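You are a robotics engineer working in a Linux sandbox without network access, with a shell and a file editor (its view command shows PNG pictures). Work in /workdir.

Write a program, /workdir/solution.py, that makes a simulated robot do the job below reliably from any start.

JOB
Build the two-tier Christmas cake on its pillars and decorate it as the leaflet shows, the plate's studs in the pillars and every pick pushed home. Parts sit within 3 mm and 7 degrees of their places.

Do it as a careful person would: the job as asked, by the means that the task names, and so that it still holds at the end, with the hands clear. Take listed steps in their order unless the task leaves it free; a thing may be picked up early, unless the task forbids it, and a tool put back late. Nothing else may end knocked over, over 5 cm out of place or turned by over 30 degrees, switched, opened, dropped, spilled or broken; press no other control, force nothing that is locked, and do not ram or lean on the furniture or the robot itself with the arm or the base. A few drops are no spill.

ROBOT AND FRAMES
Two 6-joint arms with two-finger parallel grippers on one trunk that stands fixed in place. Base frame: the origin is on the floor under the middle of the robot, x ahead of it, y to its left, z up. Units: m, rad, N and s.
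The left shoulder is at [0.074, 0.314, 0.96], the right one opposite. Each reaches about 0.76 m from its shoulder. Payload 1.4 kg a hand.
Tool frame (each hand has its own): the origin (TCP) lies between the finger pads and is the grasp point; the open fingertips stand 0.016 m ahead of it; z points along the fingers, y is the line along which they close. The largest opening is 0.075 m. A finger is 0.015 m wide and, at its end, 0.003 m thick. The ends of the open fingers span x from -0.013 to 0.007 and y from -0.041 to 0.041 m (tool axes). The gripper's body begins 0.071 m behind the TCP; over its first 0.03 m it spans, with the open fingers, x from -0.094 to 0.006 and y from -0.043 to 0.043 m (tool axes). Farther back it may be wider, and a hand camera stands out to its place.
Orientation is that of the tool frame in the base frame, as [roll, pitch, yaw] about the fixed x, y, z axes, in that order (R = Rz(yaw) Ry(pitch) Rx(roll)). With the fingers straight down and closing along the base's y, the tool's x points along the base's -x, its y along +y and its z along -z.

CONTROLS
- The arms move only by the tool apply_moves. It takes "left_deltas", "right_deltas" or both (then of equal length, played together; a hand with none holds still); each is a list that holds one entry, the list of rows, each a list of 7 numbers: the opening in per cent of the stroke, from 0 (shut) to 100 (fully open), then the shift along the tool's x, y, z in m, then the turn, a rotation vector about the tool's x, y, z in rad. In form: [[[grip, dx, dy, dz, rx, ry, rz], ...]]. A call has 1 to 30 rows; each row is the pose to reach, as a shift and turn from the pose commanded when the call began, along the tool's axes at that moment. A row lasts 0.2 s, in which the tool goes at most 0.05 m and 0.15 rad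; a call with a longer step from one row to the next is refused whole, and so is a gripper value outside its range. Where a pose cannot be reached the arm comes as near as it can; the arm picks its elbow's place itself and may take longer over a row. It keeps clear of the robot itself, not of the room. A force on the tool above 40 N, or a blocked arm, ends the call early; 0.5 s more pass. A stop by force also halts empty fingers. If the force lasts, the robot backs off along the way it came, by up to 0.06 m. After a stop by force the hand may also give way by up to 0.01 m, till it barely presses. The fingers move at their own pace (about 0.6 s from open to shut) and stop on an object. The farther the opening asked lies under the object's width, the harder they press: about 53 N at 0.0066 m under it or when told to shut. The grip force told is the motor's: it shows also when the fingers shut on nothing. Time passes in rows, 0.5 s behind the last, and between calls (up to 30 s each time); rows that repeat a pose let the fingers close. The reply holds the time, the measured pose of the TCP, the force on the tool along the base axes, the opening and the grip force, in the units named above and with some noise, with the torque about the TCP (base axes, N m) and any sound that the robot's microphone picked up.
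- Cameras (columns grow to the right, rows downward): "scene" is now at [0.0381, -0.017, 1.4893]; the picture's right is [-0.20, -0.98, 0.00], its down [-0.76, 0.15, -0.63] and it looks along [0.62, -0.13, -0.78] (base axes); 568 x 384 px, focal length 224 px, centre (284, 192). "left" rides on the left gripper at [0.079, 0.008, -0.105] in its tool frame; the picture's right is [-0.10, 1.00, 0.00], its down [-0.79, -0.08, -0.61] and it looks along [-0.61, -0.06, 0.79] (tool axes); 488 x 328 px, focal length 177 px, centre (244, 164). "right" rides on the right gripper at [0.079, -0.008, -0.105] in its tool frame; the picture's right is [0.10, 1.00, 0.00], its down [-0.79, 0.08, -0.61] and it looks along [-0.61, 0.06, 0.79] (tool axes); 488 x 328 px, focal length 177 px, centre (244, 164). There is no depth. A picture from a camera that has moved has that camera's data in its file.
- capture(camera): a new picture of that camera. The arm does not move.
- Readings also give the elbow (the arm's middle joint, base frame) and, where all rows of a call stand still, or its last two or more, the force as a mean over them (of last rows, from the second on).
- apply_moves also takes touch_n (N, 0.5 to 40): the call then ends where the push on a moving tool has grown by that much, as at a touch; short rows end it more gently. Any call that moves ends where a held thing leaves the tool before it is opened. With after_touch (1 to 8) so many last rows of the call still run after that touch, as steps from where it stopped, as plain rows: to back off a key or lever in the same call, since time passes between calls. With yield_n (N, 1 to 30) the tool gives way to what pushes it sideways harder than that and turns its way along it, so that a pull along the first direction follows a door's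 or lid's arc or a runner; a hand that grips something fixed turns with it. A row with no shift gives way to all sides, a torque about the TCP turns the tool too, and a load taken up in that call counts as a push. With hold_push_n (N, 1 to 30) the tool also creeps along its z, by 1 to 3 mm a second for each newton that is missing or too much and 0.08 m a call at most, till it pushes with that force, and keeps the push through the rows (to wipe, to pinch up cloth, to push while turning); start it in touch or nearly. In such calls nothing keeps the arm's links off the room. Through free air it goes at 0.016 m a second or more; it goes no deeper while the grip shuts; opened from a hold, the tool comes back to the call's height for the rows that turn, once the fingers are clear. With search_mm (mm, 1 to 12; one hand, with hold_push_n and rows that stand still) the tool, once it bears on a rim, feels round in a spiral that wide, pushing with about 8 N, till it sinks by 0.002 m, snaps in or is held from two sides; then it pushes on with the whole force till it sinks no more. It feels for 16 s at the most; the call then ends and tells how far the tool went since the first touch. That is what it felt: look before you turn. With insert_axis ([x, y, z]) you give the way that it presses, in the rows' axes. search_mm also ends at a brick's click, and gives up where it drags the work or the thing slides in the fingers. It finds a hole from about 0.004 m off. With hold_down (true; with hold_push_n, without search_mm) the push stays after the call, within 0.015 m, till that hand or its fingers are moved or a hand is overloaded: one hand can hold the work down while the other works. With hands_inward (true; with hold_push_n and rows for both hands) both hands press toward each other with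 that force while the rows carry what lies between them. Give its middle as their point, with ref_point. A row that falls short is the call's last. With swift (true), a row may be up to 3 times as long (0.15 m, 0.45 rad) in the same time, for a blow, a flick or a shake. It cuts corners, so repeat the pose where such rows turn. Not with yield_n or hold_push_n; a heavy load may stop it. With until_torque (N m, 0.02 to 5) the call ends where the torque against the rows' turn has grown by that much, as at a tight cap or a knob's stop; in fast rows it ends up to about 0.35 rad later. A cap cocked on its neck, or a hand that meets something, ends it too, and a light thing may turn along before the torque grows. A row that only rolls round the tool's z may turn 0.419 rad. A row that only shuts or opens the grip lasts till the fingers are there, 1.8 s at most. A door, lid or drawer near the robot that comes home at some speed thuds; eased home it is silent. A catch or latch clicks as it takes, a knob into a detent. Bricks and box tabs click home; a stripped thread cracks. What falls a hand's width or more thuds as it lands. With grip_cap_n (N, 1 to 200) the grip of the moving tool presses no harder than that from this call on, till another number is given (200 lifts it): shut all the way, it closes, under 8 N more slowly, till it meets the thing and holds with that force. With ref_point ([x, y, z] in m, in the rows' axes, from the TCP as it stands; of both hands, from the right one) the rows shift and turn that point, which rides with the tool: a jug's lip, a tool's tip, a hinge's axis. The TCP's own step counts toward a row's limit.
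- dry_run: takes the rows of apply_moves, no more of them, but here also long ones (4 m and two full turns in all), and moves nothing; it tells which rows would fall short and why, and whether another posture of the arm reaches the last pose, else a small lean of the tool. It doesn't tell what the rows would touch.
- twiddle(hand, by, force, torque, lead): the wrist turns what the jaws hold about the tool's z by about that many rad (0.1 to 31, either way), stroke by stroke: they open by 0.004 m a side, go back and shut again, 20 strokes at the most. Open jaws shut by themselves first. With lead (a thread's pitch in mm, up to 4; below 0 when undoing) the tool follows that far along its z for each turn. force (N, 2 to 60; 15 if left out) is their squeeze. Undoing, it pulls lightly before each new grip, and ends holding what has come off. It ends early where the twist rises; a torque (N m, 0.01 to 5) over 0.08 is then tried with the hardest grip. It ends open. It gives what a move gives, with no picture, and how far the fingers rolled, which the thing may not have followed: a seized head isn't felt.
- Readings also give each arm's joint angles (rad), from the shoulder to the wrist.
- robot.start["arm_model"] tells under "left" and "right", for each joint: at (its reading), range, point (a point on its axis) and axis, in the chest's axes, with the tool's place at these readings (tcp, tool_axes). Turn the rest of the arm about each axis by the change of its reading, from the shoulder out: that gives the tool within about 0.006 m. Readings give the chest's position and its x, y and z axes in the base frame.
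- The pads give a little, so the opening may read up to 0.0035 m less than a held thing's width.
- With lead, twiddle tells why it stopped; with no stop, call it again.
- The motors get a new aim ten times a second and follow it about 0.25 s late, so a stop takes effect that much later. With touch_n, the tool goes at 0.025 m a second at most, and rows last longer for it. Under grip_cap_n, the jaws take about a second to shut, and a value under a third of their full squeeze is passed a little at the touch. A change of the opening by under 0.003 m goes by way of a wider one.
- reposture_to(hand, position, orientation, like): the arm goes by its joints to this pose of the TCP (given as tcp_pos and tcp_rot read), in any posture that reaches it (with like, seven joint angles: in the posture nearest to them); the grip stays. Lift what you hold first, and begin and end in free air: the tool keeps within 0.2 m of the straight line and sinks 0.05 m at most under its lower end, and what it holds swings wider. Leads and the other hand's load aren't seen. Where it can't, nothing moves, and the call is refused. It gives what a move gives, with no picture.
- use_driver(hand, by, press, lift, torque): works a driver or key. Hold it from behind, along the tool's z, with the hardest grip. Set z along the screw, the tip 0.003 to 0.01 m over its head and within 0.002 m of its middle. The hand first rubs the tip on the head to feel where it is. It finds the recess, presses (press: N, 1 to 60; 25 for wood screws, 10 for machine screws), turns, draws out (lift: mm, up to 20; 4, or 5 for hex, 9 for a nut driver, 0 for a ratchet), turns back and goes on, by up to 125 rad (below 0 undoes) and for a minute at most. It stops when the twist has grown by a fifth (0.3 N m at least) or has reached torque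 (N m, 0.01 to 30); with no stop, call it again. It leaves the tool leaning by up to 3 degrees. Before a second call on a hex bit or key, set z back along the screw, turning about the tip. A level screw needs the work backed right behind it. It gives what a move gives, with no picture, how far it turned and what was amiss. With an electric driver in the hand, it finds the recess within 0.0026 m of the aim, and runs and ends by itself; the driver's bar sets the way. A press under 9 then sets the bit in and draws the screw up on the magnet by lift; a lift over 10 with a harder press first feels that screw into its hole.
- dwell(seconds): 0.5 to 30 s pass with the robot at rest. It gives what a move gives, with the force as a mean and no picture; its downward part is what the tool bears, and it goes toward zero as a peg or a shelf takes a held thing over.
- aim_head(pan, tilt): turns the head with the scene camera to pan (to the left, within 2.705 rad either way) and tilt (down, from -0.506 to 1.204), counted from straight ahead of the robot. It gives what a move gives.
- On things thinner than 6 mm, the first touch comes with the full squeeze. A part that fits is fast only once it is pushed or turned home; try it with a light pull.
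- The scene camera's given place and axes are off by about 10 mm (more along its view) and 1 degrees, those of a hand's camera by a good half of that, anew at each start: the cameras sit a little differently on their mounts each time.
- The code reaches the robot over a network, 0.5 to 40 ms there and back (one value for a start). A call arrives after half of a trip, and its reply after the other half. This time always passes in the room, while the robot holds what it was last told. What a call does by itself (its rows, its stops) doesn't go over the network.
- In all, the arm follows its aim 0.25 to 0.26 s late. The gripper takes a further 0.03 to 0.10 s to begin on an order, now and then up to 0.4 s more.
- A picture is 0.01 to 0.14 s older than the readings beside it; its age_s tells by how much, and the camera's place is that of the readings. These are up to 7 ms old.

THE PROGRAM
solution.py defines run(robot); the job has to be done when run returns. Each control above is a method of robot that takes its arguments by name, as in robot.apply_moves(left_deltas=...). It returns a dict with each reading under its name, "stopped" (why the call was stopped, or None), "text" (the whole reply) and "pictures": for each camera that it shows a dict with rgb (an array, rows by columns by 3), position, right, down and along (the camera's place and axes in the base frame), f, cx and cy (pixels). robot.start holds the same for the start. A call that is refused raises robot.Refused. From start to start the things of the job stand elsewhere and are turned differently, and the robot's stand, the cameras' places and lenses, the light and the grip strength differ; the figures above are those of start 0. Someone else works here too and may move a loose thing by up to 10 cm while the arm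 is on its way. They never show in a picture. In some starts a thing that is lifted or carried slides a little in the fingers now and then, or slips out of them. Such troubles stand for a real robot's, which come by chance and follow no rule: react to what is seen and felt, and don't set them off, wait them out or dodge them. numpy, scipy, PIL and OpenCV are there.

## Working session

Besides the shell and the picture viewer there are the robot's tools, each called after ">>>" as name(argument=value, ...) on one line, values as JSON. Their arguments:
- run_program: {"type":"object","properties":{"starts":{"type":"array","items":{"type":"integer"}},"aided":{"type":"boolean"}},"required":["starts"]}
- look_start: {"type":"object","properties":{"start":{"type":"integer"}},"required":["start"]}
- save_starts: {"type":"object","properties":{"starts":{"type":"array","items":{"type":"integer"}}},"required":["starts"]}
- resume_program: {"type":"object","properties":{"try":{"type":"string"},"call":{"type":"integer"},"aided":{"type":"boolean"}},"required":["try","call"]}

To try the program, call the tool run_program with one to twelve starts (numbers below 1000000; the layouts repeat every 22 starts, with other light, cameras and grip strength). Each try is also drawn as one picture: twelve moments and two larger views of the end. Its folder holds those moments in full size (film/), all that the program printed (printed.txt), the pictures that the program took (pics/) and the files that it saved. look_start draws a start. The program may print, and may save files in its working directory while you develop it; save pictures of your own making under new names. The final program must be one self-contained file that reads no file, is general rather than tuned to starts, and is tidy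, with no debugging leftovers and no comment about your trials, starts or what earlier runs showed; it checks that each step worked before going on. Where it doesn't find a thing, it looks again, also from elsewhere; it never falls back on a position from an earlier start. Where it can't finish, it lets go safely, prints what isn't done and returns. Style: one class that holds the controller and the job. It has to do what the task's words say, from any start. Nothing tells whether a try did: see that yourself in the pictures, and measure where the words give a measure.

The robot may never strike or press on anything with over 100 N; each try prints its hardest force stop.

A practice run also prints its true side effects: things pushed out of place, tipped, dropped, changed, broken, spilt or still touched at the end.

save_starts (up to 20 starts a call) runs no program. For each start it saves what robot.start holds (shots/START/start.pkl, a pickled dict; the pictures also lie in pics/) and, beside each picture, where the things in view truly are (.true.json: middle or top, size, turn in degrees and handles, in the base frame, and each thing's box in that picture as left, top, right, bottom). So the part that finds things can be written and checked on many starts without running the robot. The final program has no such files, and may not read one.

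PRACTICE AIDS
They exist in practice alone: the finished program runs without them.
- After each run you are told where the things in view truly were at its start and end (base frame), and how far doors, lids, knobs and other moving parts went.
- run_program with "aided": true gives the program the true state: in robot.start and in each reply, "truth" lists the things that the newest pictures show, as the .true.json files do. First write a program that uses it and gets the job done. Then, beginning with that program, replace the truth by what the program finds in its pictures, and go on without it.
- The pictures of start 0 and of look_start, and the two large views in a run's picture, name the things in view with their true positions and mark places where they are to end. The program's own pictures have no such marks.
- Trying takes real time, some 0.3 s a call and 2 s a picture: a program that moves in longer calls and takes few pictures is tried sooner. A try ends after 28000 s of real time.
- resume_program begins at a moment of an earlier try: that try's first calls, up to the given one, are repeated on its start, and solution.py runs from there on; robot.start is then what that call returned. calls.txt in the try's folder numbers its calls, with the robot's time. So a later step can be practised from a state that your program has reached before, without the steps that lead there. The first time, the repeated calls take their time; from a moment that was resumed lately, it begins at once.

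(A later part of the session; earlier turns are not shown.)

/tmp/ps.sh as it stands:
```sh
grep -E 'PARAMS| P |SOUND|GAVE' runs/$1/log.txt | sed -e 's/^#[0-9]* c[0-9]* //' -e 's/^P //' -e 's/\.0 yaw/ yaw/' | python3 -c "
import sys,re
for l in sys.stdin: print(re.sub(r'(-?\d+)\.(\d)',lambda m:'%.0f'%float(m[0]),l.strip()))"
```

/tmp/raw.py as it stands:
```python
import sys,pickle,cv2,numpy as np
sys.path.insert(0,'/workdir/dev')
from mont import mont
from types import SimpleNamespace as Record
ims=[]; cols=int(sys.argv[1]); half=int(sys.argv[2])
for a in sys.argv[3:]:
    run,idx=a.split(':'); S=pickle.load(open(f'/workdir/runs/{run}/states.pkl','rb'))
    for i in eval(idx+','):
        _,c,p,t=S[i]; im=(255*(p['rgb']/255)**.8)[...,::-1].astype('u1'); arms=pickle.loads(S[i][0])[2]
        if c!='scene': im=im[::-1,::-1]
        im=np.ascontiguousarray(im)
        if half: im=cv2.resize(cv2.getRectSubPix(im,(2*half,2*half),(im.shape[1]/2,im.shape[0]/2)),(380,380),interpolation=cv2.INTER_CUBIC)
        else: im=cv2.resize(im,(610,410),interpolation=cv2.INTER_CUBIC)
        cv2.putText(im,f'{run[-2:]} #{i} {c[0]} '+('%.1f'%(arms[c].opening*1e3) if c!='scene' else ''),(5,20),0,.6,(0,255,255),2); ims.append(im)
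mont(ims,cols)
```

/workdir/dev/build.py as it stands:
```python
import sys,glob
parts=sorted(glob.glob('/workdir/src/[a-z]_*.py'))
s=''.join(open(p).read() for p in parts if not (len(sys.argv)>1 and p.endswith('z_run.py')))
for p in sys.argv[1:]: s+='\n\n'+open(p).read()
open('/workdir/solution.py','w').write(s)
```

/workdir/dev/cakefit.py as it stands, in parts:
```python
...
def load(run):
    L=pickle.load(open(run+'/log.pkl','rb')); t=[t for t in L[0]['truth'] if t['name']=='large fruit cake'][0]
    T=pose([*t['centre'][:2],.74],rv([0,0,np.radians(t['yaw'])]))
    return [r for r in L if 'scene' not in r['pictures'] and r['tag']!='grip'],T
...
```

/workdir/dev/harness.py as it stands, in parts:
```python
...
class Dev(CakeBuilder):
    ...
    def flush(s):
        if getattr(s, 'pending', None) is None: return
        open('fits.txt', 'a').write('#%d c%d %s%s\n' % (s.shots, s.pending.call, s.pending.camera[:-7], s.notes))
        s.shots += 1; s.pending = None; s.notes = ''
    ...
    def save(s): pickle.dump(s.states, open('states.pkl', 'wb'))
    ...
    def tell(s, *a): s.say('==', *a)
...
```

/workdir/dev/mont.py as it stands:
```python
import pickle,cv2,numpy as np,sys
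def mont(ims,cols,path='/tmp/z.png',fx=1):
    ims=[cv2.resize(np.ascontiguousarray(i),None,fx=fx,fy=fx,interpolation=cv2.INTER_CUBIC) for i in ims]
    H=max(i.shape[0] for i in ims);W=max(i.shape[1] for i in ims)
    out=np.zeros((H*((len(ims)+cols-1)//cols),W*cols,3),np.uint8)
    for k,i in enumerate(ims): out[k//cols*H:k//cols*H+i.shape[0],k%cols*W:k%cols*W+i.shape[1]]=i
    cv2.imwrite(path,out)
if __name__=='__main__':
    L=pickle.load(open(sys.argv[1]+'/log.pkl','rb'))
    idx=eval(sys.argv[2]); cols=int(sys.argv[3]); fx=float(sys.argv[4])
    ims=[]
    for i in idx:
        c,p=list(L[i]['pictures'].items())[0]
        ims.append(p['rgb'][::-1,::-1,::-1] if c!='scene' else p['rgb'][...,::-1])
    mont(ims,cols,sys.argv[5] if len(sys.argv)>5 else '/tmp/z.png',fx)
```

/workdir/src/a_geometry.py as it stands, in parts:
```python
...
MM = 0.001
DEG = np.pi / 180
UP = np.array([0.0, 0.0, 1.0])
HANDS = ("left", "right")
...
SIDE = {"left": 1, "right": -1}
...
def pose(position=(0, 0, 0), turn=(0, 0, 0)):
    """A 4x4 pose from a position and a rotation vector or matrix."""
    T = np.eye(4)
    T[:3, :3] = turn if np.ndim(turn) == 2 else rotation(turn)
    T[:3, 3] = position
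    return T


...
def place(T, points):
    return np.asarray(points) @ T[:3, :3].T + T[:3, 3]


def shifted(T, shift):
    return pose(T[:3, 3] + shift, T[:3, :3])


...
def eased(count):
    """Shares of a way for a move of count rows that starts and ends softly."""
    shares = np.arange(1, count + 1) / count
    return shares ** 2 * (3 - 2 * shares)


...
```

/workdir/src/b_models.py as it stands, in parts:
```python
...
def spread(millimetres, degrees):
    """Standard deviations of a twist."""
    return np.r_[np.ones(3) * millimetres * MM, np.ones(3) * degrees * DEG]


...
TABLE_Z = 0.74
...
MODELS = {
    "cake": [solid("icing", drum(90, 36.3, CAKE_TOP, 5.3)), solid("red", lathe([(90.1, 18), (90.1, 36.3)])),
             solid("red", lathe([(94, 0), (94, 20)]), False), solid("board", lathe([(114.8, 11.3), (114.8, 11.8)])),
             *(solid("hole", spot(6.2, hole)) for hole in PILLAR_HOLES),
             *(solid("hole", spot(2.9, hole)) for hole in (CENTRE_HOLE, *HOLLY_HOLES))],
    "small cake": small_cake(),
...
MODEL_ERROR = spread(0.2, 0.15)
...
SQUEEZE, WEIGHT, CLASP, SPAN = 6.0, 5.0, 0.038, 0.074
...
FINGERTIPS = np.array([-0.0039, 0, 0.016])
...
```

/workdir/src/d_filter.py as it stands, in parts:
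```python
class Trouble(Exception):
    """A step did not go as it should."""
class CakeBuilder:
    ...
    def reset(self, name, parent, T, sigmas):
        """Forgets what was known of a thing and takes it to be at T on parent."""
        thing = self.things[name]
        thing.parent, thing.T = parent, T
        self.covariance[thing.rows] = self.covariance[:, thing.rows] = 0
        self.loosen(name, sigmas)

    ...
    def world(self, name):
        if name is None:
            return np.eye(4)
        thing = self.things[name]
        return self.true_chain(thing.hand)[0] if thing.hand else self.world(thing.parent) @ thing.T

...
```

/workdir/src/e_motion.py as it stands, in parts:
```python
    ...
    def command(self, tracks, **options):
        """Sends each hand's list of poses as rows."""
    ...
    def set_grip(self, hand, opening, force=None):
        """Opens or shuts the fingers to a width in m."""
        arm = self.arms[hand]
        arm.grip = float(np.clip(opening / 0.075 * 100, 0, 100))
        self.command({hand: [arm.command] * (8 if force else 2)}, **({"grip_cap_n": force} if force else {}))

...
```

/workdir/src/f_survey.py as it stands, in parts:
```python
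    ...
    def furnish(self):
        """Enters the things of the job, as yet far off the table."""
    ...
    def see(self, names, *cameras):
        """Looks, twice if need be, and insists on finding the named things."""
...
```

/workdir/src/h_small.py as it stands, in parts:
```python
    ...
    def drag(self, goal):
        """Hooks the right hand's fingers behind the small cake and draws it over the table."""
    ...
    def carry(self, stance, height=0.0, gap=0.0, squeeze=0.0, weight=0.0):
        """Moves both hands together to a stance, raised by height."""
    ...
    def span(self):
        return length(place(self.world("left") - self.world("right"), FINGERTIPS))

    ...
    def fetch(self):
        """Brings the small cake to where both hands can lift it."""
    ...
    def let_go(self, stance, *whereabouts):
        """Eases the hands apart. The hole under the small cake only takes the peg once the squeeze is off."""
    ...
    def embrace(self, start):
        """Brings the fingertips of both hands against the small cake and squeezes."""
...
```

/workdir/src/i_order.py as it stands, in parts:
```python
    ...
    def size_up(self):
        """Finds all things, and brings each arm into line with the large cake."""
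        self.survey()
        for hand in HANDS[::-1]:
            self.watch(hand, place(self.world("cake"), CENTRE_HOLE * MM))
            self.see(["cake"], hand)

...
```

```bash
cd /workdir; for s in 4 9 11 12 14 15 18 21 1 5 13; do echo "--- $s"; bash /tmp/ps.sh 046_start$s > /tmp/o.txt; head -1 /tmp/o.txt; echo "n=$(wc -l < /tmp/o.txt)"; tail -n +2 /tmp/o.txt | tail -7 | cut -c1-120; done
```

```text
--- 4
== PARAMS 38 6
n=8
[418 -233 776] embraced span 72 dz 2 dx -2 F [-2 7 2] [0 -6 1] rel [8 -7 -6] tilt 0 yaw -93
[418 -233 799] lifted span 71 dz 1 dx 0 F [2 4 -4] [1 -6 -4] rel [7 -7 -9] tilt 4 yaw -94
[418 -232 797] seen span 75 dz -3 dx 1 F [2 4 -4] [1 -6 -4] rel [7 -8 -7] tilt 4 yaw -94
[419 -232 811]  span 74 dz -0 dx 2 F [-1 5 -4] [1 -6 -3] rel [6 -8 -8] tilt 4 yaw -94
[419 -233 828]  span 73 dz -1 dx 3 F [-1 5 -4] [1 -6 -2] rel [7 -7 -10] tilt 6 yaw -95
[419 -235 856]  span 49 dz 14 dx 12 F [1 -1 -2] [1 -1 -0] rel [-5 -18 -86] tilt 0 yaw -59
== GAVE UP fell 133
--- 9
== PARAMS 38 5
n=44
[534 -104 981]  span 79 dz -2 dx 1 F [5 3 -2] [4 -5 -1] rel [15 1 -22] tilt 18 yaw -81
[527 -116 983]  span 80 dz 3 dx 5 F [-2 4 -3] [4 -4 -2] rel [15 3 -24] tilt 18 yaw -83
[519 -127 983]  span 80 dz -2 dx 3 F [6 2 -1] [4 -4 -2] rel [16 1 -25] tilt 18 yaw -82
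[511 -137 983]  span 80 dz -2 dx 4 F [1 4 -3] [4 -4 -2] rel [15 0 -26] tilt 18 yaw -83
[504 -149 985]  span 80 dz -1 dx 3 F [2 4 -2] [3 -4 -2] rel [16 0 -25] tilt 18 yaw -82
[497 -162 998]  span 62 dz 5 dx 12 F [-2 1 -0] [2 1 -0] rel [49 -218 -220] tilt 169 yaw 130
== GAVE UP fell 164
--- 11
== PARAMS 38 6
n=2
== GAVE UP the small cake is not seen where it should be 77
--- 12
== PARAMS 38 5
n=23
[441 -263 985]  span 76 dz 3 dx 15 F [1 5 -4] [-0 -5 -2] rel [25 5 -20] tilt 1 yaw -99
[441 -264 984] seen span 80 dz 1 dx 15 F [1 5 -4] [-0 -5 -2] rel [25 6 -19] tilt 1 yaw -99
[449 -252 986]  span 77 dz 2 dx 15 F [5 1 -2] [0 -6 -2] rel [24 5 -22] tilt 2 yaw -98
[457 -238 989]  span 72 dz -2 dx 10 F [6 -2 0] [0 -0 0] rel [22 5 -56] tilt 14 yaw -96
c52 == SOUND ['heard: thud, thud']
[464 -227 998]  span 61 dz 1 dx 6 F [3 -3 -0] [0 -0 0] rel [-301 -112 -963] tilt 176 yaw 104
== GAVE UP fell 124
--- 14
== PARAMS 38 6
n=14
[398 -233 855]  span 76 dz 1 dx 1 F [1 5 -4] [0 -6 -3] rel [33 1 -8] tilt 4 yaw -114
[398 -233 868]  span 76 dz -0 dx 2 F [-0 6 -3] [1 -6 -4] rel [33 1 -8] tilt 5 yaw -115
[399 -233 883]  span 77 dz -1 dx 2 F [0 7 -4] [0 -6 -3] rel [30 -0 -15] tilt 15 yaw -113
[399 -232 899]  span 77 dz 3 dx 2 F [0 6 -3] [-0 -6 -3] rel [30 -1 -17] tilt 14 yaw -113
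[398 -233 912]  span 77 dz 0 dx 1 F [-0 2 -4] [1 -1 -3] rel [33 -0 -23] tilt 24 yaw -104
[398 -235 943]  span 50 dz 13 dx 3 F [0 -0 -1] [0 -1 -1] rel [9 -52 -173] tilt 0 yaw -63
== GAVE UP fell 124
--- 15
== PARAMS 38 5
n=33
[490 -119 986]  span 76 dz 3 dx 2 F [3 2 -2] [-2 -4 -2] rel [14 2 -17] tilt 3 yaw -114
[497 -106 986]  span 76 dz 2 dx 2 F [0 3 -2] [-2 -5 -2] rel [15 1 -17] tilt 2 yaw -114
[504 -94 986]  span 76 dz 4 dx 2 F [-2 5 -3] [-3 -5 -4] rel [15 2 -17] tilt 4 yaw -113
[511 -80 986]  span 77 dz 4 dx 2 F [-1 4 -2] [-2 -5 -2] rel [14 2 -18] tilt 4 yaw -113
[518 -68 987]  span 77 dz 7 dx 1 F [-3 5 -3] [-4 -4 -3] rel [15 4 -19] tilt 6 yaw -113
[525 -56 996]  span 59 dz 6 dx -1 F [-4 0 -1] [-3 -1 -0] rel [52 -29 -139] tilt 0 yaw -171
== GAVE UP fell 148
--- 18
== PARAMS 38 5
n=21
[442 -228 956]  span 76 dz -1 dx -0 F [1 4 -4] [-0 -6 -2] rel [12 -1 -21] tilt 4 yaw -90
[439 -225 970]  span 76 dz -1 dx -0 F [0 4 -4] [0 -5 -3] rel [12 -1 -22] tilt 3 yaw -90
[437 -221 985]  span 77 dz 2 dx -0 F [-0 4 -4] [0 -4 -2] rel [12 0 -23] tilt 2 yaw -90
[436 -221 984] seen span 79 dz -4 dx -1 F [-0 4 -4] [0 -4 -2] rel [13 0 -22] tilt 2 yaw -90
c58 == SOUND ['heard: thud']
[444 -210 996]  span 58 dz 6 dx 1 F [0 0 -1] [1 -1 0] rel [-136 182 -262] tilt 92 yaw 97
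== GAVE UP fell 144
--- 21
== PARAMS 38 6
n=22
[454 -232 970]  span 77 dz 0 dx 14 F [-0 7 -4] [0 -7 -3] rel [16 2 -13] tilt 8 yaw -77
[455 -232 988]  span 77 dz 6 dx 15 F [2 4 -2] [-0 -6 -4] rel [15 3 -13] tilt 9 yaw -78
[455 -233 987] seen span 78 dz 6 dx 16 F [2 4 -2] [-0 -6 -4] rel [15 4 -12] tilt 9 yaw -78
[462 -218 984]  span 76 dz -12 dx 12 F [5 3 -2] [-3 -4 -3] rel [17 -1 -16] tilt 13 yaw -76
c55 == SOUND ['heard: thud']
[467 -208 998]  span 51 dz -2 dx 8 F [4 -2 -0] [-1 0 0] rel [36 49 -221] tilt 170 yaw 32
== GAVE UP fell 136
--- 1
== PARAMS 38 5
n=21
[418 -263 957]  span 78 dz 4 dx 9 F [-0 6 -3] [1 -5 -5] rel [17 2 -13] tilt 3 yaw -95
[417 -263 972]  span 78 dz 4 dx 9 F [0 6 -3] [-1 -6 -3] rel [18 2 -14] tilt 2 yaw -96
[418 -263 988]  span 78 dz 6 dx 9 F [-2 9 -3] [-0 -5 -4] rel [18 3 -13] tilt 5 yaw -96
[417 -264 988] seen span 78 dz 7 dx 8 F [-2 9 -3] [-0 -5 -4] rel [18 4 -13] tilt 6 yaw -96
c55 == SOUND ['heard: thud']
[420 -251 995]  span 57 dz 4 dx 6 F [4 -3 1] [2 -2 0] rel [-17 85 -225] tilt 0 yaw -83
== GAVE UP fell 140
--- 5
== PARAMS 38 6
n=10
[407 -262 795] seen span 78 dz -5 dx 8 F [1 6 -4] [-0 -6 -3] rel [9 -1 -5] tilt 5 yaw -75
[408 -263 812]  span 77 dz -1 dx 10 F [0 5 -4] [0 -5 -3] rel [9 -1 -7] tilt 3 yaw -75
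[408 -263 827]  span 76 dz -0 dx 9 F [1 7 -4] [0 -6 -3] rel [8 -1 -8] tilt 3 yaw -75
[408 -263 842]  span 76 dz 1 dx 9 F [0 6 -4] [0 -5 -3] rel [8 -1 -8] tilt 3 yaw -74
[408 -263 855]  span 76 dz 0 dx 9 F [0 6 -4] [-0 -6 -3] rel [8 -1 -9] tilt 4 yaw -74
[406 -265 883]  span 52 dz 13 dx 8 F [-0 0 -0] [0 -1 -0] rel [-22 -37 -113] tilt 0 yaw -79
== GAVE UP fell 141
--- 13
== PARAMS 38 5
n=19
[408 -232 928]  span 76 dz 0 dx 10 F [-2 6 -4] [0 -5 -3] rel [9 -4 -11] tilt 4 yaw -98
[407 -232 941]  span 76 dz -3 dx 10 F [-0 5 -4] [2 -6 -2] rel [9 -5 -11] tilt 5 yaw -99
[407 -232 957]  span 77 dz -0 dx 12 F [-2 6 -4] [-0 -5 -3] rel [9 -5 -12] tilt 3 yaw -100
[407 -232 973]  span 77 dz 7 dx 13 F [-2 8 -3] [1 -6 -3] rel [9 -5 -12] tilt 5 yaw -101
c49 == SOUND ['heard: thud']
[405 -233 999]  span 57 dz 16 dx 14 F [-3 3 -2] [0 0 -1] rel [12 16 -206] tilt 36 yaw -101
== GAVE UP fell 122
```

```bash
cd /workdir && cat runs/046_start17/fits.txt | cut -c1-100; python3 /tmp/raw.py 3 110 046_start17:7,9,11,8,10,12
```

```text
#0 c4 scene cake:57/0.00/0.4! cake:71/0.00/0.4 cake:71/0.00/0.4 cake:66/0.00/0.4 cake:126/0.71/1.1 c
#1 c6 right right:136/0.88/1.3 ALL:617/0.75/2.1 cake:231/0.87/2.6 block:115/0.78/2.2 smallcake:116/0
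#2 c9 left left:133/0.80/2.1 ALL:430/0.65/2.2 cake:239/0.72/2.3 smallcake:29/0.68/1.5! plate:51/0.94
#3 c12 right right:131/1.00/0.6 ALL:131/0.97/2.0 smallcake:130/0.97/1.3
#4 c22 right right:132/0.91/0.5 ALL:651/0.68/1.2 cake:89/0.76/1.5 block:31/0.94/0.3 smallcake:208/0.
#5 c26 right right:130/0.77/0.9 ALL:343/0.79/2.7 cake:90/0.81/2.3 block:15/0.53/0.8! smallcake:211/0
#6 c29 left left:125/0.61/1.3 ALL:206/0.78/1.8 smallcake:204/0.81/1.5 right:16/0.69/0.6! right:16/0.
#7 c31 left left:125/0.46/0.6! ALL:158/0.97/1.3 smallcake:159/0.96/0.9
#8 c32 right right:129/0.59/0.6! ALL:218/0.91/1.3 cake:66/0.84/1.5 smallcake:162/0.93/0.8
#9 c36 left left:126/0.43/0.8! smallcake:184/0.94/2.0
#10 c37 right right:129/0.47/0.8! ALL:74/0.79/1.4 cake:77/0.78/1.1 smallcake:184/0.81/2.3
#11 c51 left left:126/0.66/0.7 ALL:57/0.98/1.4 smallcake:195/0.90/3.9 plate:55/0.98/1.4
#12 c52 right right:129/0.73/1.1 ALL:337/0.78/1.9 cake:145/0.92/0.8 block:42/0.93/0.7 smallcake:195/
#13 c67 left left:125/0.61/0.7 ALL:76/0.97/1.5 cake:14/1.00/1.0 smallcake:198/0.93/5.6 plate:60/0.97
#14 c68 right right:129/0.74/0.4 ALL:301/0.82/2.4 cake:25/0.96/1.2 block:92/0.88/1.6 smallcake:197/0
#15 c83 left left:126/0.66/0.3 ALL:58/0.97/0.9 smallcake:203/0.71/7.4! plate:58/0.97/0.7 smallcake:2
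#16 c84 right right:129/0.73/0.3 ALL:321/0.76/0.5 cake:142/0.94/0.5 block:44/0.89/0.4 smallcake:205/
#17 c98 left left:126/0.48/0.9! smallcake:192/0.93/3.2
#18 c99 right right:129/0.56/0.5! ALL:85/0.83/1.2 cake:76/0.91/0.9 smallcake:197/0.81/2.9 left:8/0.8
#19 c105 left left:126/0.34/0.4! ALL:169/0.92/0.6 smallcake:169/0.92/0.4
#20 c106 right right:129/0.53/0.5! ALL:228/0.93/2.8 cake:68/0.83/1.6 smallcake:173/0.92/1.2
```

View /tmp/z.png

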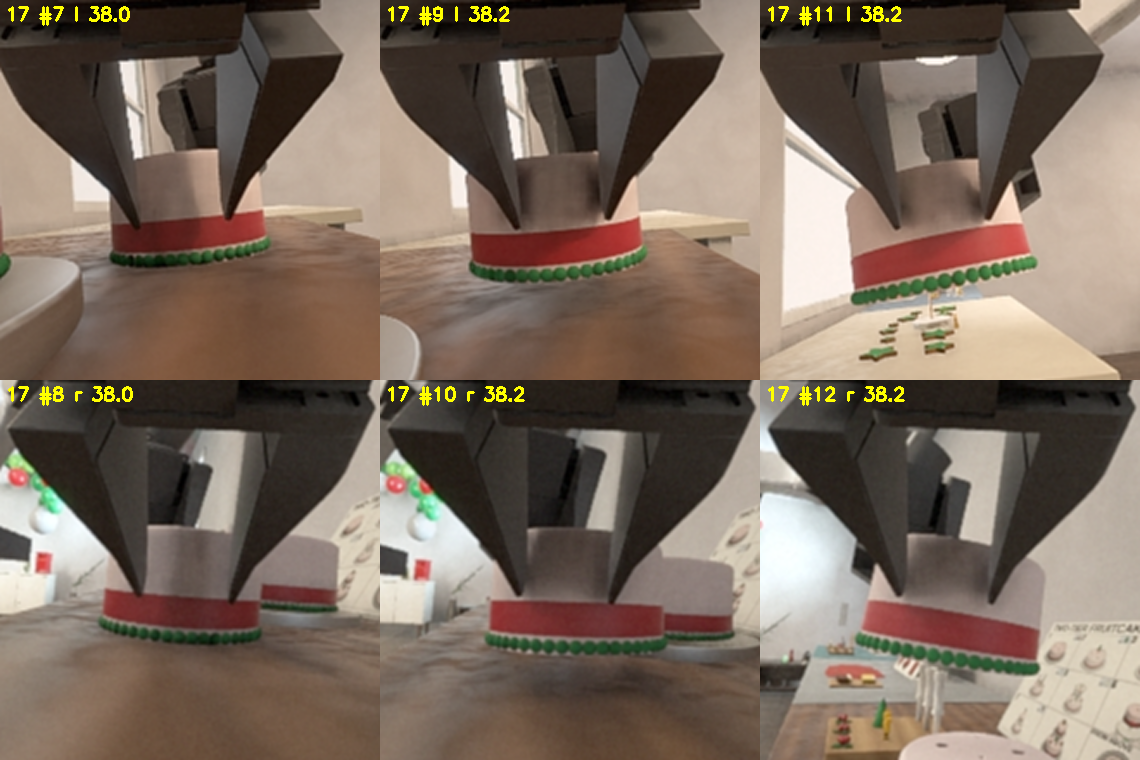

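```bash
cd /workdir && python3 - <<'E'
import pickle,sys
from types import SimpleNamespace as Record
for run in ('046_start17','044_start11'):
    S=pickle.load(open(f'runs/{run}/states.pkl','rb'))
    for i,s in enumerate(S):
        if i<7: continue
        for t in s[3]:
            if t['name']=='small fruit cake': print(run,i,s[1],{k:v for k,v in t.items() if k!='name'})
E
python3 /tmp/raw.py 3 110 044_start11:9,11,13,10,12,14
```

```text
046_start17 7 left {'centre': [0.478, -0.234, 0.77], 'size': [0.1, 0.1, 0.06], 'yaw': -84.0, 'tilt': 0, 'foot_top_z': [0.74, 0.8]}
046_start17 8 right {'centre': [0.478, -0.234, 0.77], 'size': [0.1, 0.1, 0.06], 'yaw': -84.0, 'tilt': 0, 'foot_top_z': [0.74, 0.8]}
046_start17 9 left {'centre': [0.481, -0.233, 0.79], 'size': [0.1, 0.1, 0.06], 'yaw': -85.0, 'tilt': 4, 'foot_top_z': [0.756, 0.824]}
046_start17 10 right {'centre': [0.481, -0.233, 0.79], 'size': [0.1, 0.1, 0.06], 'yaw': -85.0, 'tilt': 4, 'foot_top_z': [0.756, 0.824]}
046_start17 11 left {'centre': [0.485, -0.234, 0.974], 'size': [0.1, 0.1, 0.06], 'yaw': -96.0, 'tilt': 5, 'foot_top_z': [0.938, 1.01]}
046_start17 12 right {'centre': [0.485, -0.234, 0.974], 'size': [0.1, 0.1, 0.06], 'yaw': -96.0, 'tilt': 5, 'foot_top_z': [0.938, 1.01]}
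046_start17 13 left {'centre': [0.602, -0.068, 0.977], 'size': [0.1, 0.1, 0.06], 'yaw': -84.0, 'tilt': 6, 'foot_top_z': [0.941, 1.014]}
046_start17 14 right {'centre': [0.602, -0.068, 0.977], 'size': [0.1, 0.1, 0.06], 'yaw': -84.0, 'tilt': 6, 'foot_top_z': [0.941, 1.014]}
046_start17 15 left {'centre': [0.488, -0.232, 0.967], 'size': [0.1, 0.1, 0.06], 'yaw': -98.0, 'tilt': 17, 'foot_top_z': [0.923, 1.012]}
046_start17 16 right {'centre': [0.488, -0.232, 0.967], 'size': [0.1, 0.1, 0.06], 'yaw': -99.0, 'tilt': 17, 'foot_top_z': [0.923, 1.012]}
046_start17 17 left {'centre': [0.486, -0.23, 0.779], 'size': [0.1, 0.1, 0.06], 'yaw': -85.0, 'tilt': 11, 'foot_top_z': [0.74, 0.818]}
046_start17 18 right {'centre': [0.486, -0.23, 0.779], 'size': [0.1, 0.1, 0.06], 'yaw': -85.0, 'tilt': 11, 'foot_top_z': [0.74, 0.818]}
046_start17 19 left {'centre': [0.481, -0.231, 0.77], 'size': [0.1, 0.1, 0.06], 'yaw': -87.0, 'tilt': 0, 'foot_top_z': [0.74, 0.8]}
046_start17 20 right {'centre': [0.481, -0.231, 0.77], 'size': [0.1, 0.1, 0.06], 'yaw': -87.0, 'tilt': 0, 'foot_top_z': [0.74, 0.8]}
044_start11 7 left {'centre': [0.439, -0.263, 0.77], 'size': [0.1, 0.1, 0.06], 'yaw': -93.0, 'tilt': 0, 'foot_top_z': [0.74, 0.8]}
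044_start11 8 left {'centre': [0.439, -0.263, 0.77], 'size': [0.1, 0.1, 0.06], 'yaw': -93.0, 'tilt': 0, 'foot_top_z': [0.74, 0.8]}
044_start11 9 right {'centre': [0.439, -0.263, 0.77], 'size': [0.1, 0.1, 0.06], 'yaw': -93.0, 'tilt': 0, 'foot_top_z': [0.74, 0.8]}
044_start11 10 left {'centre': [0.442, -0.264, 0.791], 'size': [0.1, 0.1, 0.06], 'yaw': -91.0, 'tilt': 3, 'foot_top_z': [0.757, 0.824]}
044_start11 11 right {'centre': [0.442, -0.264, 0.791], 'size': [0.1, 0.1, 0.06], 'yaw': -91.0, 'tilt': 3, 'foot_top_z': [0.757, 0.824]}
044_start11 12 left {'centre': [0.441, -0.225, 0.978], 'size': [0.1, 0.1, 0.06], 'yaw': -92.0, 'tilt': 22, 'foot_top_z': [0.928, 1.027]}
044_start11 13 right {'centre': [0.441, -0.225, 0.978], 'size': [0.1, 0.1, 0.06], 'yaw': -92.0, 'tilt': 22, 'foot_top_z': [0.928, 1.028]}
044_start11 14 left {'centre': [0.543, -0.045, 0.978], 'size': [0.1, 0.1, 0.06], 'yaw': -94.0, 'tilt': 24, 'foot_top_z': [0.927, 1.029]}
044_start11 15 right {'centre': [0.543, -0.045, 0.978], 'size': [0.1, 0.1, 0.06], 'yaw': -94.0, 'tilt': 24, 'foot_top_z': [0.927, 1.029]}
044_start11 16 left {'centre': [0.442, -0.222, 0.976], 'size': [0.1, 0.1, 0.06], 'yaw': -94.0, 'tilt': 28, 'foot_top_z': [0.924, 1.028]}
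044_start11 17 right {'centre': [0.442, -0.222, 0.976], 'size': [0.1, 0.1, 0.06], 'yaw': -94.0, 'tilt': 28, 'foot_top_z': [0.924, 1.028]}
044_start11 18 left {'centre': [0.446, -0.264, 0.789], 'size': [0.1, 0.1, 0.06], 'yaw': -93.0, 'tilt': 26, 'foot_top_z': [0.739, 0.839]}
044_start11 19 right {'centre': [0.446, -0.264, 0.789], 'size': [0.1, 0.1, 0.06], 'yaw': -93.0, 'tilt': 26, 'foot_top_z': [0.739, 0.839]}
044_start11 20 left {'centre': [0.432, -0.237, 0.783], 'size': [0.1, 0.1, 0.06], 'yaw': -163.0, 'tilt': 90, 'foot_top_z': [0.729, 0.838]}
044_start11 21 right {'centre': [0.432, -0.237, 0.783], 'size': [0.1, 0.1, 0.06], 'yaw': -163.0, 'tilt': 90, 'foot_top_z': [0.729, 0.838]}
044_start11 22 left {'centre': [0.437, -0.236, 0.783], 'size': [0.1, 0.1, 0.06], 'yaw': -163.0, 'tilt': 90, 'foot_top_z': [0.724, 0.842]}
044_start11 23 right {'centre': [0.437, -0.236, 0.783], 'size': [0.1, 0.1, 0.06], 'yaw': -163.0, 'tilt': 90, 'foot_top_z': [0.724, 0.842]}
```

View /tmp/z.png

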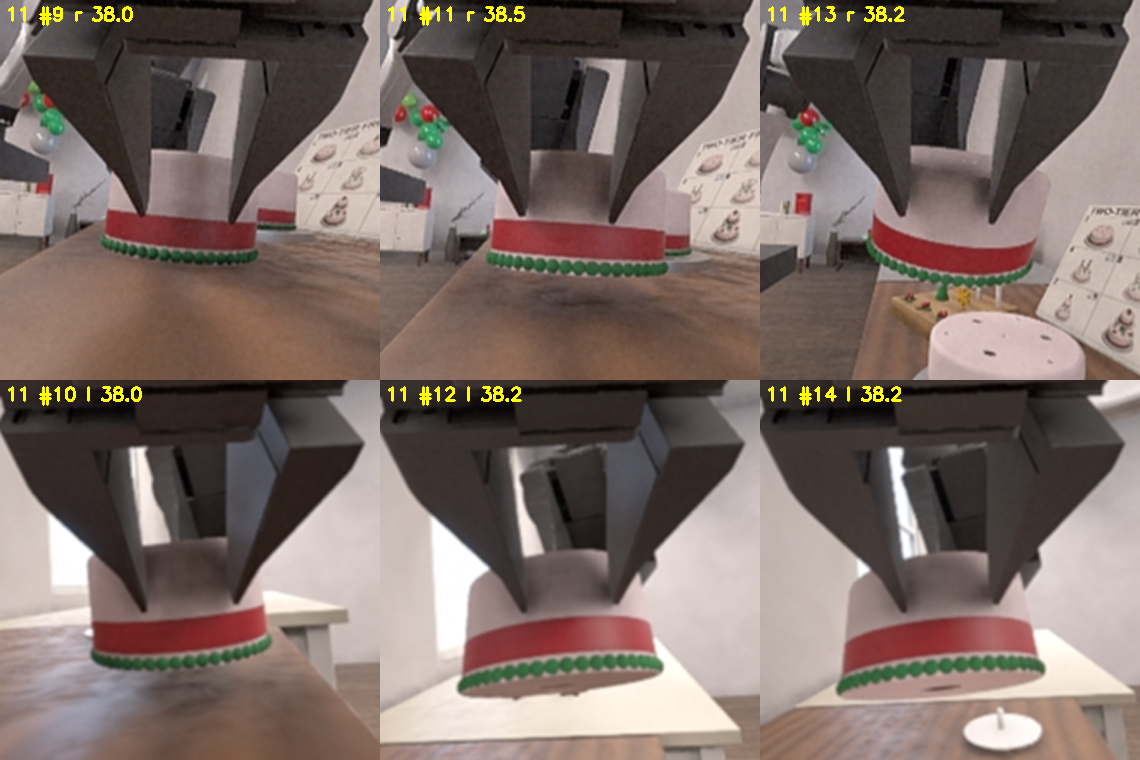

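```bash
cd /workdir && for s in 12 15; do echo "--- $s"; bash /tmp/ps.sh 045_start$s | cut -c1-120; done; for s in 9 18 12; do echo "--- 046 $s"; bash /tmp/ps.sh 046_start$s | sed -E 's/.*span ([0-9]+) dz (\S+) dx (\S+) F \[\S+ (\S+) \S+ \[\S+ (\S+) \S+ rel \[\S+ \S+ (\S+)\] tilt ([0-9]+).*/\1,\2,\4\5,z\6,t\7/' | tr '\n' ' '; echo; done
```

```text
--- 12
== PARAMS 20 6 4 30
[436 -264 775] embraced span 80 dz 5 dx 1 F [-2 10 4] [1 -8 1] rel [24 6 -5] tilt 0 yaw -84
[436 -265 798]  span 78 dz 5 dx 1 F [-1 6 -3] [1 -6 -3] rel [24 8 -13] tilt 12 yaw -80
[436 -265 796] seen span 84 dz 2 dx 1 F [-1 6 -3] [1 -6 -3] rel [24 8 -11] tilt 12 yaw -80
[436 -265 798] dwelt span 82 dz 3 dx 2 F [0 6 -3] [0 -6 -4] rel [25 8 -13] tilt 20 yaw -78
[435 -264 906]  span 79 dz 8 dx 12 F [0 6 -4] [-0 -7 -3] rel [24 6 -14] tilt 25 yaw -85
[435 -262 986]  span 79 dz 8 dx 18 F [1 5 -3] [-0 -7 -5] rel [23 4 -14] tilt 27 yaw -90
[436 -264 985] seen span 84 dz 7 dx 18 F [1 5 -3] [-0 -7 -5] rel [22 6 -13] tilt 27 yaw -90
c42 == SOUND ['heard: thud, thud']
[486 -189 1000]  span 53 dz 9 dx 15 F [2 -3 0] [-2 1 -0] rel [477 110 -951] tilt 90 yaw -154
[572 -73 1001]  span 49 dz 5 dx 5 F [-5 1 -1] [-3 0 -0] rel [406 2 -952] tilt 90 yaw 26
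[592 -46 1001]  span 50 dz 3 dx 2 F [-4 0 -0] [-4 -0 -0] rel [387 -25 -952] tilt 90 yaw 26
== GAVE UP the small cake is not seen where it should be 150
--- 15
== PARAMS 20 8 4 30
[424 -232 777] embraced span 75 dz 2 dx 0 F [-2 9 2] [1 -9 2] rel [19 2 -7] tilt 0 yaw -114
[423 -231 800]  span 74 dz -0 dx 2 F [-0 5 -4] [1 -6 -3] rel [18 1 -10] tilt 5 yaw -114
[423 -231 797] seen span 79 dz -5 dx -1 F [-0 5 -4] [1 -6 -3] rel [18 1 -7] tilt 5 yaw -114
[423 -232 799] dwelt span 78 dz -3 dx 0 F [-0 5 -3] [1 -6 -3] rel [18 2 -8] tilt 12 yaw -113
[423 -230 909]  span 74 dz -6 dx -1 F [-2 6 -4] [1 -8 -1] rel [12 -1 -23] tilt 42 yaw -108
[424 -228 988]  span 74 dz 2 dx 12 F [-2 10 -2] [-1 -6 -4] rel [13 1 -24] tilt 41 yaw -120
== GAVE UP the small cake is not seen where it should be 151
--- 046 9
== PARAMS 38 5 76,2,7-7,z-6,t0 75,-2,4-5,z-11,t11 80,-8,4-5,z-8,t11 81,-4,5-8,z-10,t14 78,-0,6-6,z-14,t13 78,1,5-5,z-14,t13 78,6,3-5,z-14,t13 79,2,3-5,z-15,t13 79,4,5-4,z-15,t13 79,3,5-5,z-14,t13 79,1,6-6,z-15,t13 78,-0,5-6,z-15,t13 78,3,6-5,z-14,t12 79,-1,5-6,z-15,t13 79,6,6-4,z-14,t12 79,10,9-4,z-14,t13 80,8,9-4,z-13,t13 79,-6,1-6,z-14,t14 79,-5,4-4,z-14,t14 79,-6,1-5,z-14,t14 79,-4,2-4,z-14,t14 79,-3,2-4,z-14,t13 78,-1,2-6,z-14,t13 78,1,2-4,z-14,t13 79,4,6-4,z-13,t13 79,6,3-4,z-14,t11 79,4,3-4,z-14,t12 80,-2,2-4,z-16,t14 79,1,3-4,z-16,t13 79,7,6-4,z-15,t16 80,2,3-4,z-16,t19 80,3,4-5,z-16,t20 80,8,4-5,z-17,t20 81,1,3-3,z-20,t17 79,6,4-5,z-22,t19 80,-0,3-4,z-22,t18 79,-2,3-5,z-22,t18 80,3,4-4,z-24,t18 80,-2,2-4,z-25,t18 80,-2,4-4,z-26,t18 80,-1,4-4,z-25,t18 62,5,11,z-220,t169 == GAVE UP fell 164 
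--- 046 18
== PARAMS 38 5 75,2,8-6,z-4,t0 73,-1,2-5,z-9,t4 79,-6,2-5,z-7,t4 76,-0,2-8,z-10,t2 76,4,1-4,z-11,t1 75,-0,0-8,z-12,t4 75,0,2-7,z-14,t4 76,1,3-4,z-15,t2 76,3,2-5,z-16,t1 76,1,2-5,z-17,t2 76,-0,4-5,z-18,t4 76,2,4-5,z-20,t2 76,3,3-5,z-21,t1 76,-1,4-6,z-21,t4 76,-1,4-5,z-22,t3 77,2,4-4,z-23,t2 79,-4,4-4,z-22,t2 c58 == SOUND ['heard: thud'] 58,6,0-1,z-262,t92 == GAVE UP fell 144 
--- 046 12
== PARAMS 38 5 76,3,8-7,z-5,t0 75,1,5-6,z-10,t4 80,-3,5-6,z-7,t4 79,2,3-5,z-10,t3 79,3,1-7,z-11,t2 78,2,4-7,z-11,t2 77,2,3-6,z-12,t2 77,1,3-5,z-13,t3 77,3,5-3,z-14,t3 76,1,4-4,z-14,t4 76,1,2-6,z-15,t3 76,4,5-6,z-16,t2 76,2,4-5,z-17,t3 76,0,4-5,z-18,t3 76,3,3-5,z-20,t1 76,3,5-5,z-20,t1 80,1,5-5,z-19,t1 77,2,1-6,z-22,t2 72,-2,-2-0,z-56,t14 c52 == SOUND ['heard: thud, thud'] 61,1,-3-0,z-963,t176 == GAVE UP fell 124 
```

```bash
cd /workdir && cat > /tmp/e4.py <<'E'
# name, tilt, height, opening, squeeze
CONFIGS=[('ramp',56,32,38,6),('base',56,32,38,6),('edge',47,20,38,6),('edge44',43,16,38,6),('low',48,14,38,6),('edge7',47,20,38,7),('tips7',56,32,38,7),('edge',47,20,38,6),('base',56,32,38,6),('edge44',43,16,38,6),('edge7',47,20,38,7)]
def state(b):
    t=[t for t in b.robot.truth if t['name']=='small fruit cake'][0]
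    L,R=[place(b.world(h),FINGERTIPS) for h in HANDS]; mid=(L+R)/2
    return '%.0f/%.0f/%d'%(b.span()*1e3,(t['centre'][2]-mid[2])*1e3,t['tilt']), t['foot_top_z'][0]<0.7415
def shift(b,d,rows=6):
    b.command({h:[shifted(a.command,s*np.array(d)*MM) for s in eased(rows)] for h,a in b.arms.items()})
def run(robot):
    global CLASP,SQUEEZE,CLASP_TILT,CLASP_HEIGHT
    b = Dev(robot)
    try:
        b.furnish(); b.size_up()
        start=b.fetch(); home=start.point.copy()
        for name,tilt,height,opening,SQUEEZE in CONFIGS:
            CLASP,CLASP_TILT,CLASP_HEIGHT=opening*MM,tilt*DEG,height*MM; start.tilt=CLASP_TILT
            for h in HANDS: b.set_grip(h,CLASP)
            if name=='ramp': b.embrace(start)
            else:
                b.carry(start,0,0.025); b.see(['small cake'],*HANDS); start.point=b.world('small cake')[:3,3]
                b.carry(start,0,0.012); b.carry(start,0,0,SQUEEZE)
            out=[state(b)[0]]
            b.carry(start,0.04,0,SQUEEZE,WEIGHT); s,down=state(b); out.append(s)
            if name=='ramp':
                for k in range(20):
                    b.command({h:[shifted(a.command,SIDE[h]*0.7*MM*np.array([0,1,0]))]*2 for h,a in b.arms.items()}); s,down=state(b)
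                    out.append(s+'(%.1f,%.1f,%.1f,%.1f)'%(*b.reading['left_force'][1:],*b.reading['right_force'][1:]))
                    if down: break
            else:
                for tag,d in [('z',(0,0,30)),('z',(0,0,-30)),('z',(0,0,30)),('z',(0,0,-30)),('x',(-25,0,0)),('x',(25,0,0)),('x',(-25,0,0)),('x',(25,0,0)),('y',(0,25,0)),('y',(0,-25,0)),('y',(0,25,0)),('y',(0,-25,0))]:
                    if down: break
                    shift(b,d); s,down=state(b); out.append(tag+s)
            b.tell('RES',name,tilt,height,opening,SQUEEZE,' '.join(out),'DOWN' if down else 'held')
            if not down: b.carry(start,0.008,0,SQUEEZE)
            for a in b.arms.values(): a.push=np.zeros(3)
            b.let_go(start, None, pose(start.point), spread((15, 15, 0.2), 0.05))
            t=[t for t in b.robot.truth if t['name']=='small fruit cake'][0]
            if t['tilt']>5: raise Trouble('tipped')
            b.see(['small cake'],*HANDS); start.point=b.world('small cake')[:3,3]
    except Trouble as e:
        b.tell('GAVE UP', e, b.reading['time'])
    finally:
        b.flush(); b.save()
E
python3 dev/build.py dev/harness.py /tmp/e4.py
```

```text
(no output)
```

>>> run_program(starts=[17,21,9], aided=true)

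```text
start 17: the program ran to its end; ended at 198 s after 102 calls; force stops 0; side effects: tc lower is still touched; picture: runs/047_start17/film.png
truly, at the start (base frame, m): large fruit cake middle [0.596, -0.071, 0.783], turned -83.0 degrees; cake pillar middle [0.622, 0.253, 0.817], turned -92.0 degrees; holly pick middle [0.474, 0.254, 0.773], turned -92.0 degrees; cake pillar middle [0.619, 0.193, 0.817], turned -92.0 degrees; holly pick middle [0.471, 0.196, 0.773], turned -52.0 degrees; cake pillar middle [0.617, 0.133, 0.817], turned -92.0 degrees; holly pick middle [0.467, 0.137, 0.773], turned -12.0 degrees; sugar fir tree middle [0.538, 0.226, 0.792], turned -92.0 degrees; separator plate middle [0.542, -0.444, 0.763], turned -88.0 degrees; small fruit cake middle [0.647, -0.292, 0.77], turned -81.0 degrees; snowflake topper middle [0.536, 0.156, 0.789], turned -92.0 degrees
truly, at the end (base frame, m): large fruit cake middle [0.604, -0.068, 0.783], turned -82.0 degrees; cake pillar middle [0.622, 0.253, 0.817], turned -92.0 degrees; holly pick middle [0.474, 0.254, 0.773], turned -92.0 degrees; cake pillar middle [0.619, 0.193, 0.817], turned -92.0 degrees; cake pillar middle [0.617, 0.133, 0.817], turned -92.0 degrees; sugar fir tree middle [0.538, 0.226, 0.792], turned -92.0 degrees; separator plate middle [0.542, -0.444, 0.763], turned -88.0 degrees; small fruit cake middle [0.514, -0.244, 0.77], turned -91.0 degrees; pillar block middle [0.549, 0.196, 0.758], turned -92.0 degrees

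start 21: the program ran to its end; ended at 155 s after 70 calls; force stops 0; side effects: tc upper broken; tc upper is still touched; picture: runs/047_start21/film.png
truly, at the start (base frame, m): large fruit cake middle [0.601, -0.055, 0.783], turned -80.0 degrees; cake pillar middle [0.609, 0.261, 0.817], turned -112.0 degrees; holly pick middle [0.471, 0.312, 0.773], turned -112.0 degrees; cake pillar middle [0.586, 0.205, 0.817], turned -112.0 degrees; holly pick middle [0.449, 0.258, 0.773], turned -72.0 degrees; cake pillar middle [0.564, 0.15, 0.817], turned -112.0 degrees; holly pick middle [0.425, 0.204, 0.773], turned -32.0 degrees; sugar fir tree middle [0.522, 0.264, 0.792], turned -112.0 degrees; separator plate middle [0.531, -0.418, 0.763], turned -88.0 degrees; small fruit cake middle [0.687, -0.287, 0.77], turned -73.0 degrees; snowflake topper middle [0.495, 0.199, 0.789], turned -112.0 degrees; pillar block middle [0.522, 0.232, 0.758], turned -112.0 degrees
truly, at the end (base frame, m): large fruit cake middle [0.601, -0.055, 0.783], turned -80.0 degrees; cake pillar middle [0.609, 0.261, 0.817], turned -112.0 degrees; cake pillar middle [0.586, 0.205, 0.817], turned -112.0 degrees; cake pillar middle [0.564, 0.15, 0.817], turned -112.0 degrees; separator plate middle [0.531, -0.418, 0.763], turned -88.0 degrees; small fruit cake middle [0.443, -0.246, 0.761], turned 12.0 degrees; pillar block middle [0.522, 0.232, 0.758], turned -112.0 degrees

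start 9: the program ran to its end; ended at 380 s after 208 calls; force stops 0; side effects: none; picture: runs/047_start9/film.png
truly, at the start (base frame, m): large fruit cake middle [0.575, -0.053, 0.783], turned -89.0 degrees; cake pillar middle [0.643, 0.268, 0.817], turned -102.0 degrees; holly pick middle [0.498, 0.294, 0.773], turned -102.0 degrees; cake pillar middle [0.63, 0.209, 0.817], turned -102.0 degrees; holly pick middle [0.485, 0.237, 0.773], turned -62.0 degrees; cake pillar middle [0.618, 0.15, 0.817], turned -102.0 degrees; holly pick middle [0.471, 0.18, 0.773], turned -22.0 degrees; sugar fir tree middle [0.556, 0.256, 0.792], turned -102.0 degrees; separator plate middle [0.531, -0.439, 0.763], turned -121.0 degrees; small fruit cake middle [0.664, -0.27, 0.77], turned -79.0 degrees; snowflake topper middle [0.542, 0.187, 0.789], turned -102.0 degrees
truly, at the end (base frame, m): large fruit cake middle [0.575, -0.053, 0.783], turned -89.0 degrees; cake pillar middle [0.643, 0.268, 0.817], turned -102.0 degrees; holly pick middle [0.498, 0.294, 0.773], turned -102.0 degrees; cake pillar middle [0.63, 0.209, 0.817], turned -102.0 degrees; cake pillar middle [0.618, 0.15, 0.817], turned -102.0 degrees; sugar fir tree middle [0.556, 0.256, 0.792], turned -102.0 degrees; separator plate middle [0.531, -0.439, 0.763], turned -121.0 degrees; small fruit cake middle [0.457, -0.256, 0.77], turned 29.0 degrees; two-tier fruitcake leaflet middle [0.865, -0.169, 0.873], turned -94.0 degrees; pillar block middle [0.562, 0.224, 0.758], turned -102.0 degrees
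```

```bash
cd /workdir && for f in runs/047*/log.txt; do echo $f; grep -E 'RES|GAVE|SOUND' $f | sed 's/^#[0-9]* c[0-9]* == //'; done
```

```text
runs/047_start17/log.txt
RES ramp 56 32 38 6 73/-6/0 72/-10/3 72/-9/3(3.9,-4.3,-5.0,-3.6) 73/-10/3(1.0,-4.1,-5.3,-2.8) 74/-9/2(0.5,-2.2,-3.1,-3.6) 75/-9/2(1.4,-2.7,-3.7,-3.3) 75/-10/2(1.1,-3.6,-3.1,-2.6) 76/-12/5(0.7,-2.9,-3.6,-2.1) 77/-12/4(0.4,-3.6,-3.1,-1.9) 78/-12/3(0.0,-3.9,-2.2,-2.2) 79/-14/2(0.4,-3.1,-2.0,-2.1) 80/-16/1(-0.3,-2.5,-2.0,-1.9) 79/-20/2(-0.2,-4.1,-1.6,-1.5) 80/-23/1(-0.7,-3.4,-1.6,-1.0) 66/-60/0(-2.7,-0.1,2.0,0.4) DOWN
RES base 56 32 38 6 76/-5/0 71/-11/4 z71/-11/4 z72/-10/4 z71/-12/3 z72/-11/3 x73/-12/4 x72/-12/6 x73/-15/6 x72/-14/7 y73/-16/4 y50/-62/1 DOWN
RES edge 47 20 38 6 75/9/0 61/-40/1 DOWN
GAVE UP the left hand cannot reach that far 198.2
runs/047_start21/log.txt
RES ramp 56 32 38 6 76/-5/0 74/-10/5 74/-10/5(6.5,-3.9,-4.3,-2.4) 75/-10/5(2.3,-3.8,-6.1,-2.5) 75/-10/5(1.9,-2.8,-4.4,-2.5) 76/-10/5(1.6,-2.7,-4.0,-2.1) 77/-11/6(1.0,-3.5,-3.2,-1.1) 78/-17/15(3.4,-2.7,-4.5,-1.0) 75/-29/28(2.6,-2.0,-2.4,0.6) DOWN
RES base 56 32 38 6 75/-5/0 74/-16/17 z74/-18/17 z49/-62/0 DOWN
GAVE UP the small cake is not seen where it should be 154.2
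runs/047_start9/log.txt
RES ramp 56 32 38 6 73/-5/0 72/-27/23 59/-49/2(-0.9,-0.4,-1.0,-0.8) DOWN
RES base 56 32 38 6 75/-6/0 75/-16/16 z48/-90/0 DOWN
RES edge 47 20 38 6 76/9/0 72/-24/14 DOWN
RES edge44 43 16 38 6 77/14/0 68/-32/1 DOWN
RES low 48 14 38 6 76/14/0 73/-2/9 z75/-17/19 z41/-47/0 DOWN
RES edge7 47 20 38 7 73/8/0 71/-22/13 DOWN
RES tips7 56 32 38 7 73/-7/0 72/-11/5 z72/-11/5 z72/-9/4 z72/-11/4 z72/-11/2 x44/-60/0 DOWN
RES edge 47 20 38 6 75/9/0 71/-26/8 DOWN
RES base 56 32 38 6 74/-7/0 73/-10/2 z72/-10/3 z73/-8/2 z73/-11/4 z73/-11/2 x50/-59/0 DOWN
RES edge44 43 16 38 6 75/12/0 72/-19/13 DOWN
RES edge7 47 20 38 7 74/7/0 65/-27/16 DOWN
```

```bash
cd /workdir && cat > /tmp/e5.py <<'E'
# name, tilt in the air, height, opening, squeeze
CONFIGS=[('a',76,36,38,6),('b',68,36,38,6),('c',76,36,38,4.5),('d',76,36,50,5),('a',76,36,38,6),('b',68,36,38,5),('c',76,36,38,4.5),('d',76,36,50,5)]
def state(b):
    t=[t for t in b.robot.truth if t['name']=='small fruit cake'][0]
    L,R=[place(b.world(h),FINGERTIPS) for h in HANDS]; mid=(L+R)/2
    return '%.0f/%.0f/%d'%(b.span()*1e3,(t['centre'][2]-mid[2])*1e3,t['tilt']), t['foot_top_z'][0]<0.7415
def shift(b,d,rows=6):
    b.command({h:[shifted(a.command,s*np.array(d)*MM) for s in eased(rows)] for h,a in b.arms.items()})
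def run(robot):
    global CLASP,SQUEEZE,CLASP_TILT,CLASP_HEIGHT
    b = Dev(robot)
    try:
        b.furnish(); b.size_up()
        b.drag(np.array([b.table_edge+0.09,-0.24,TABLE_Z])); start=Record(point=b.world('small cake')[:3,3],yaw=-14*DEG,tilt=0)
        for k,(name,tilt,height,opening,SQUEEZE) in enumerate(CONFIGS):
            CLASP,CLASP_HEIGHT=opening*MM,height*MM; start.tilt=61*DEG
            for h in HANDS: b.set_grip(h,CLASP)
            if k==0: b.embrace(start)
            else:
                b.carry(start,0,0.025); b.see(['small cake'],*HANDS); start.point=b.world('small cake')[:3,3]
                b.carry(start,0,0.012); b.carry(start,0,0,SQUEEZE)
            out=[state(b)[0]]
            b.carry(start,0.02,0,SQUEEZE,WEIGHT); s,down=state(b); out.append(s)
            if not down:
                b.carry(Record(point=start.point,yaw=start.yaw,tilt=tilt*DEG),0.05,0,SQUEEZE,WEIGHT); s,down=state(b); out.append(s)
            for tag,d in [('z',(0,0,30)),('z',(0,0,-30)),('x',(-25,0,0)),('x',(25,0,0)),('y',(0,25,0)),('y',(0,-25,0))]*3:
                if down: break
                shift(b,d); s,down=state(b); out.append(tag+s)
            b.tell('RES',name,tilt,height,opening,SQUEEZE,' '.join(out),'DOWN' if down else 'held')
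            if not down: b.carry(start,0.008,0,SQUEEZE)
            for a in b.arms.values(): a.push=np.zeros(3)
            if down: b.carry(start,0.06,0.04)
            else: b.let_go(start, None, pose(start.point), spread((15, 15, 0.2), 0.05))
            t=[t for t in b.robot.truth if t['name']=='small fruit cake'][0]
            if t['tilt']>5: raise Trouble('tipped')
            vars(b.things["small cake"]).update(solids=MODELS["small cake"], error=MODEL_ERROR)
            b.reset('small cake',None,pose((*t['centre'][:2],TABLE_Z)),spread((12,12,.2),.05))
            b.see(['small cake'],*HANDS); start.point=b.world('small cake')[:3,3]
    except Trouble as e:
        b.tell('GAVE UP', e, b.reading['time'])
    finally:
        b.flush(); b.save()
E
python3 dev/build.py dev/harness.py /tmp/e5.py
```

```text
(no output)
```

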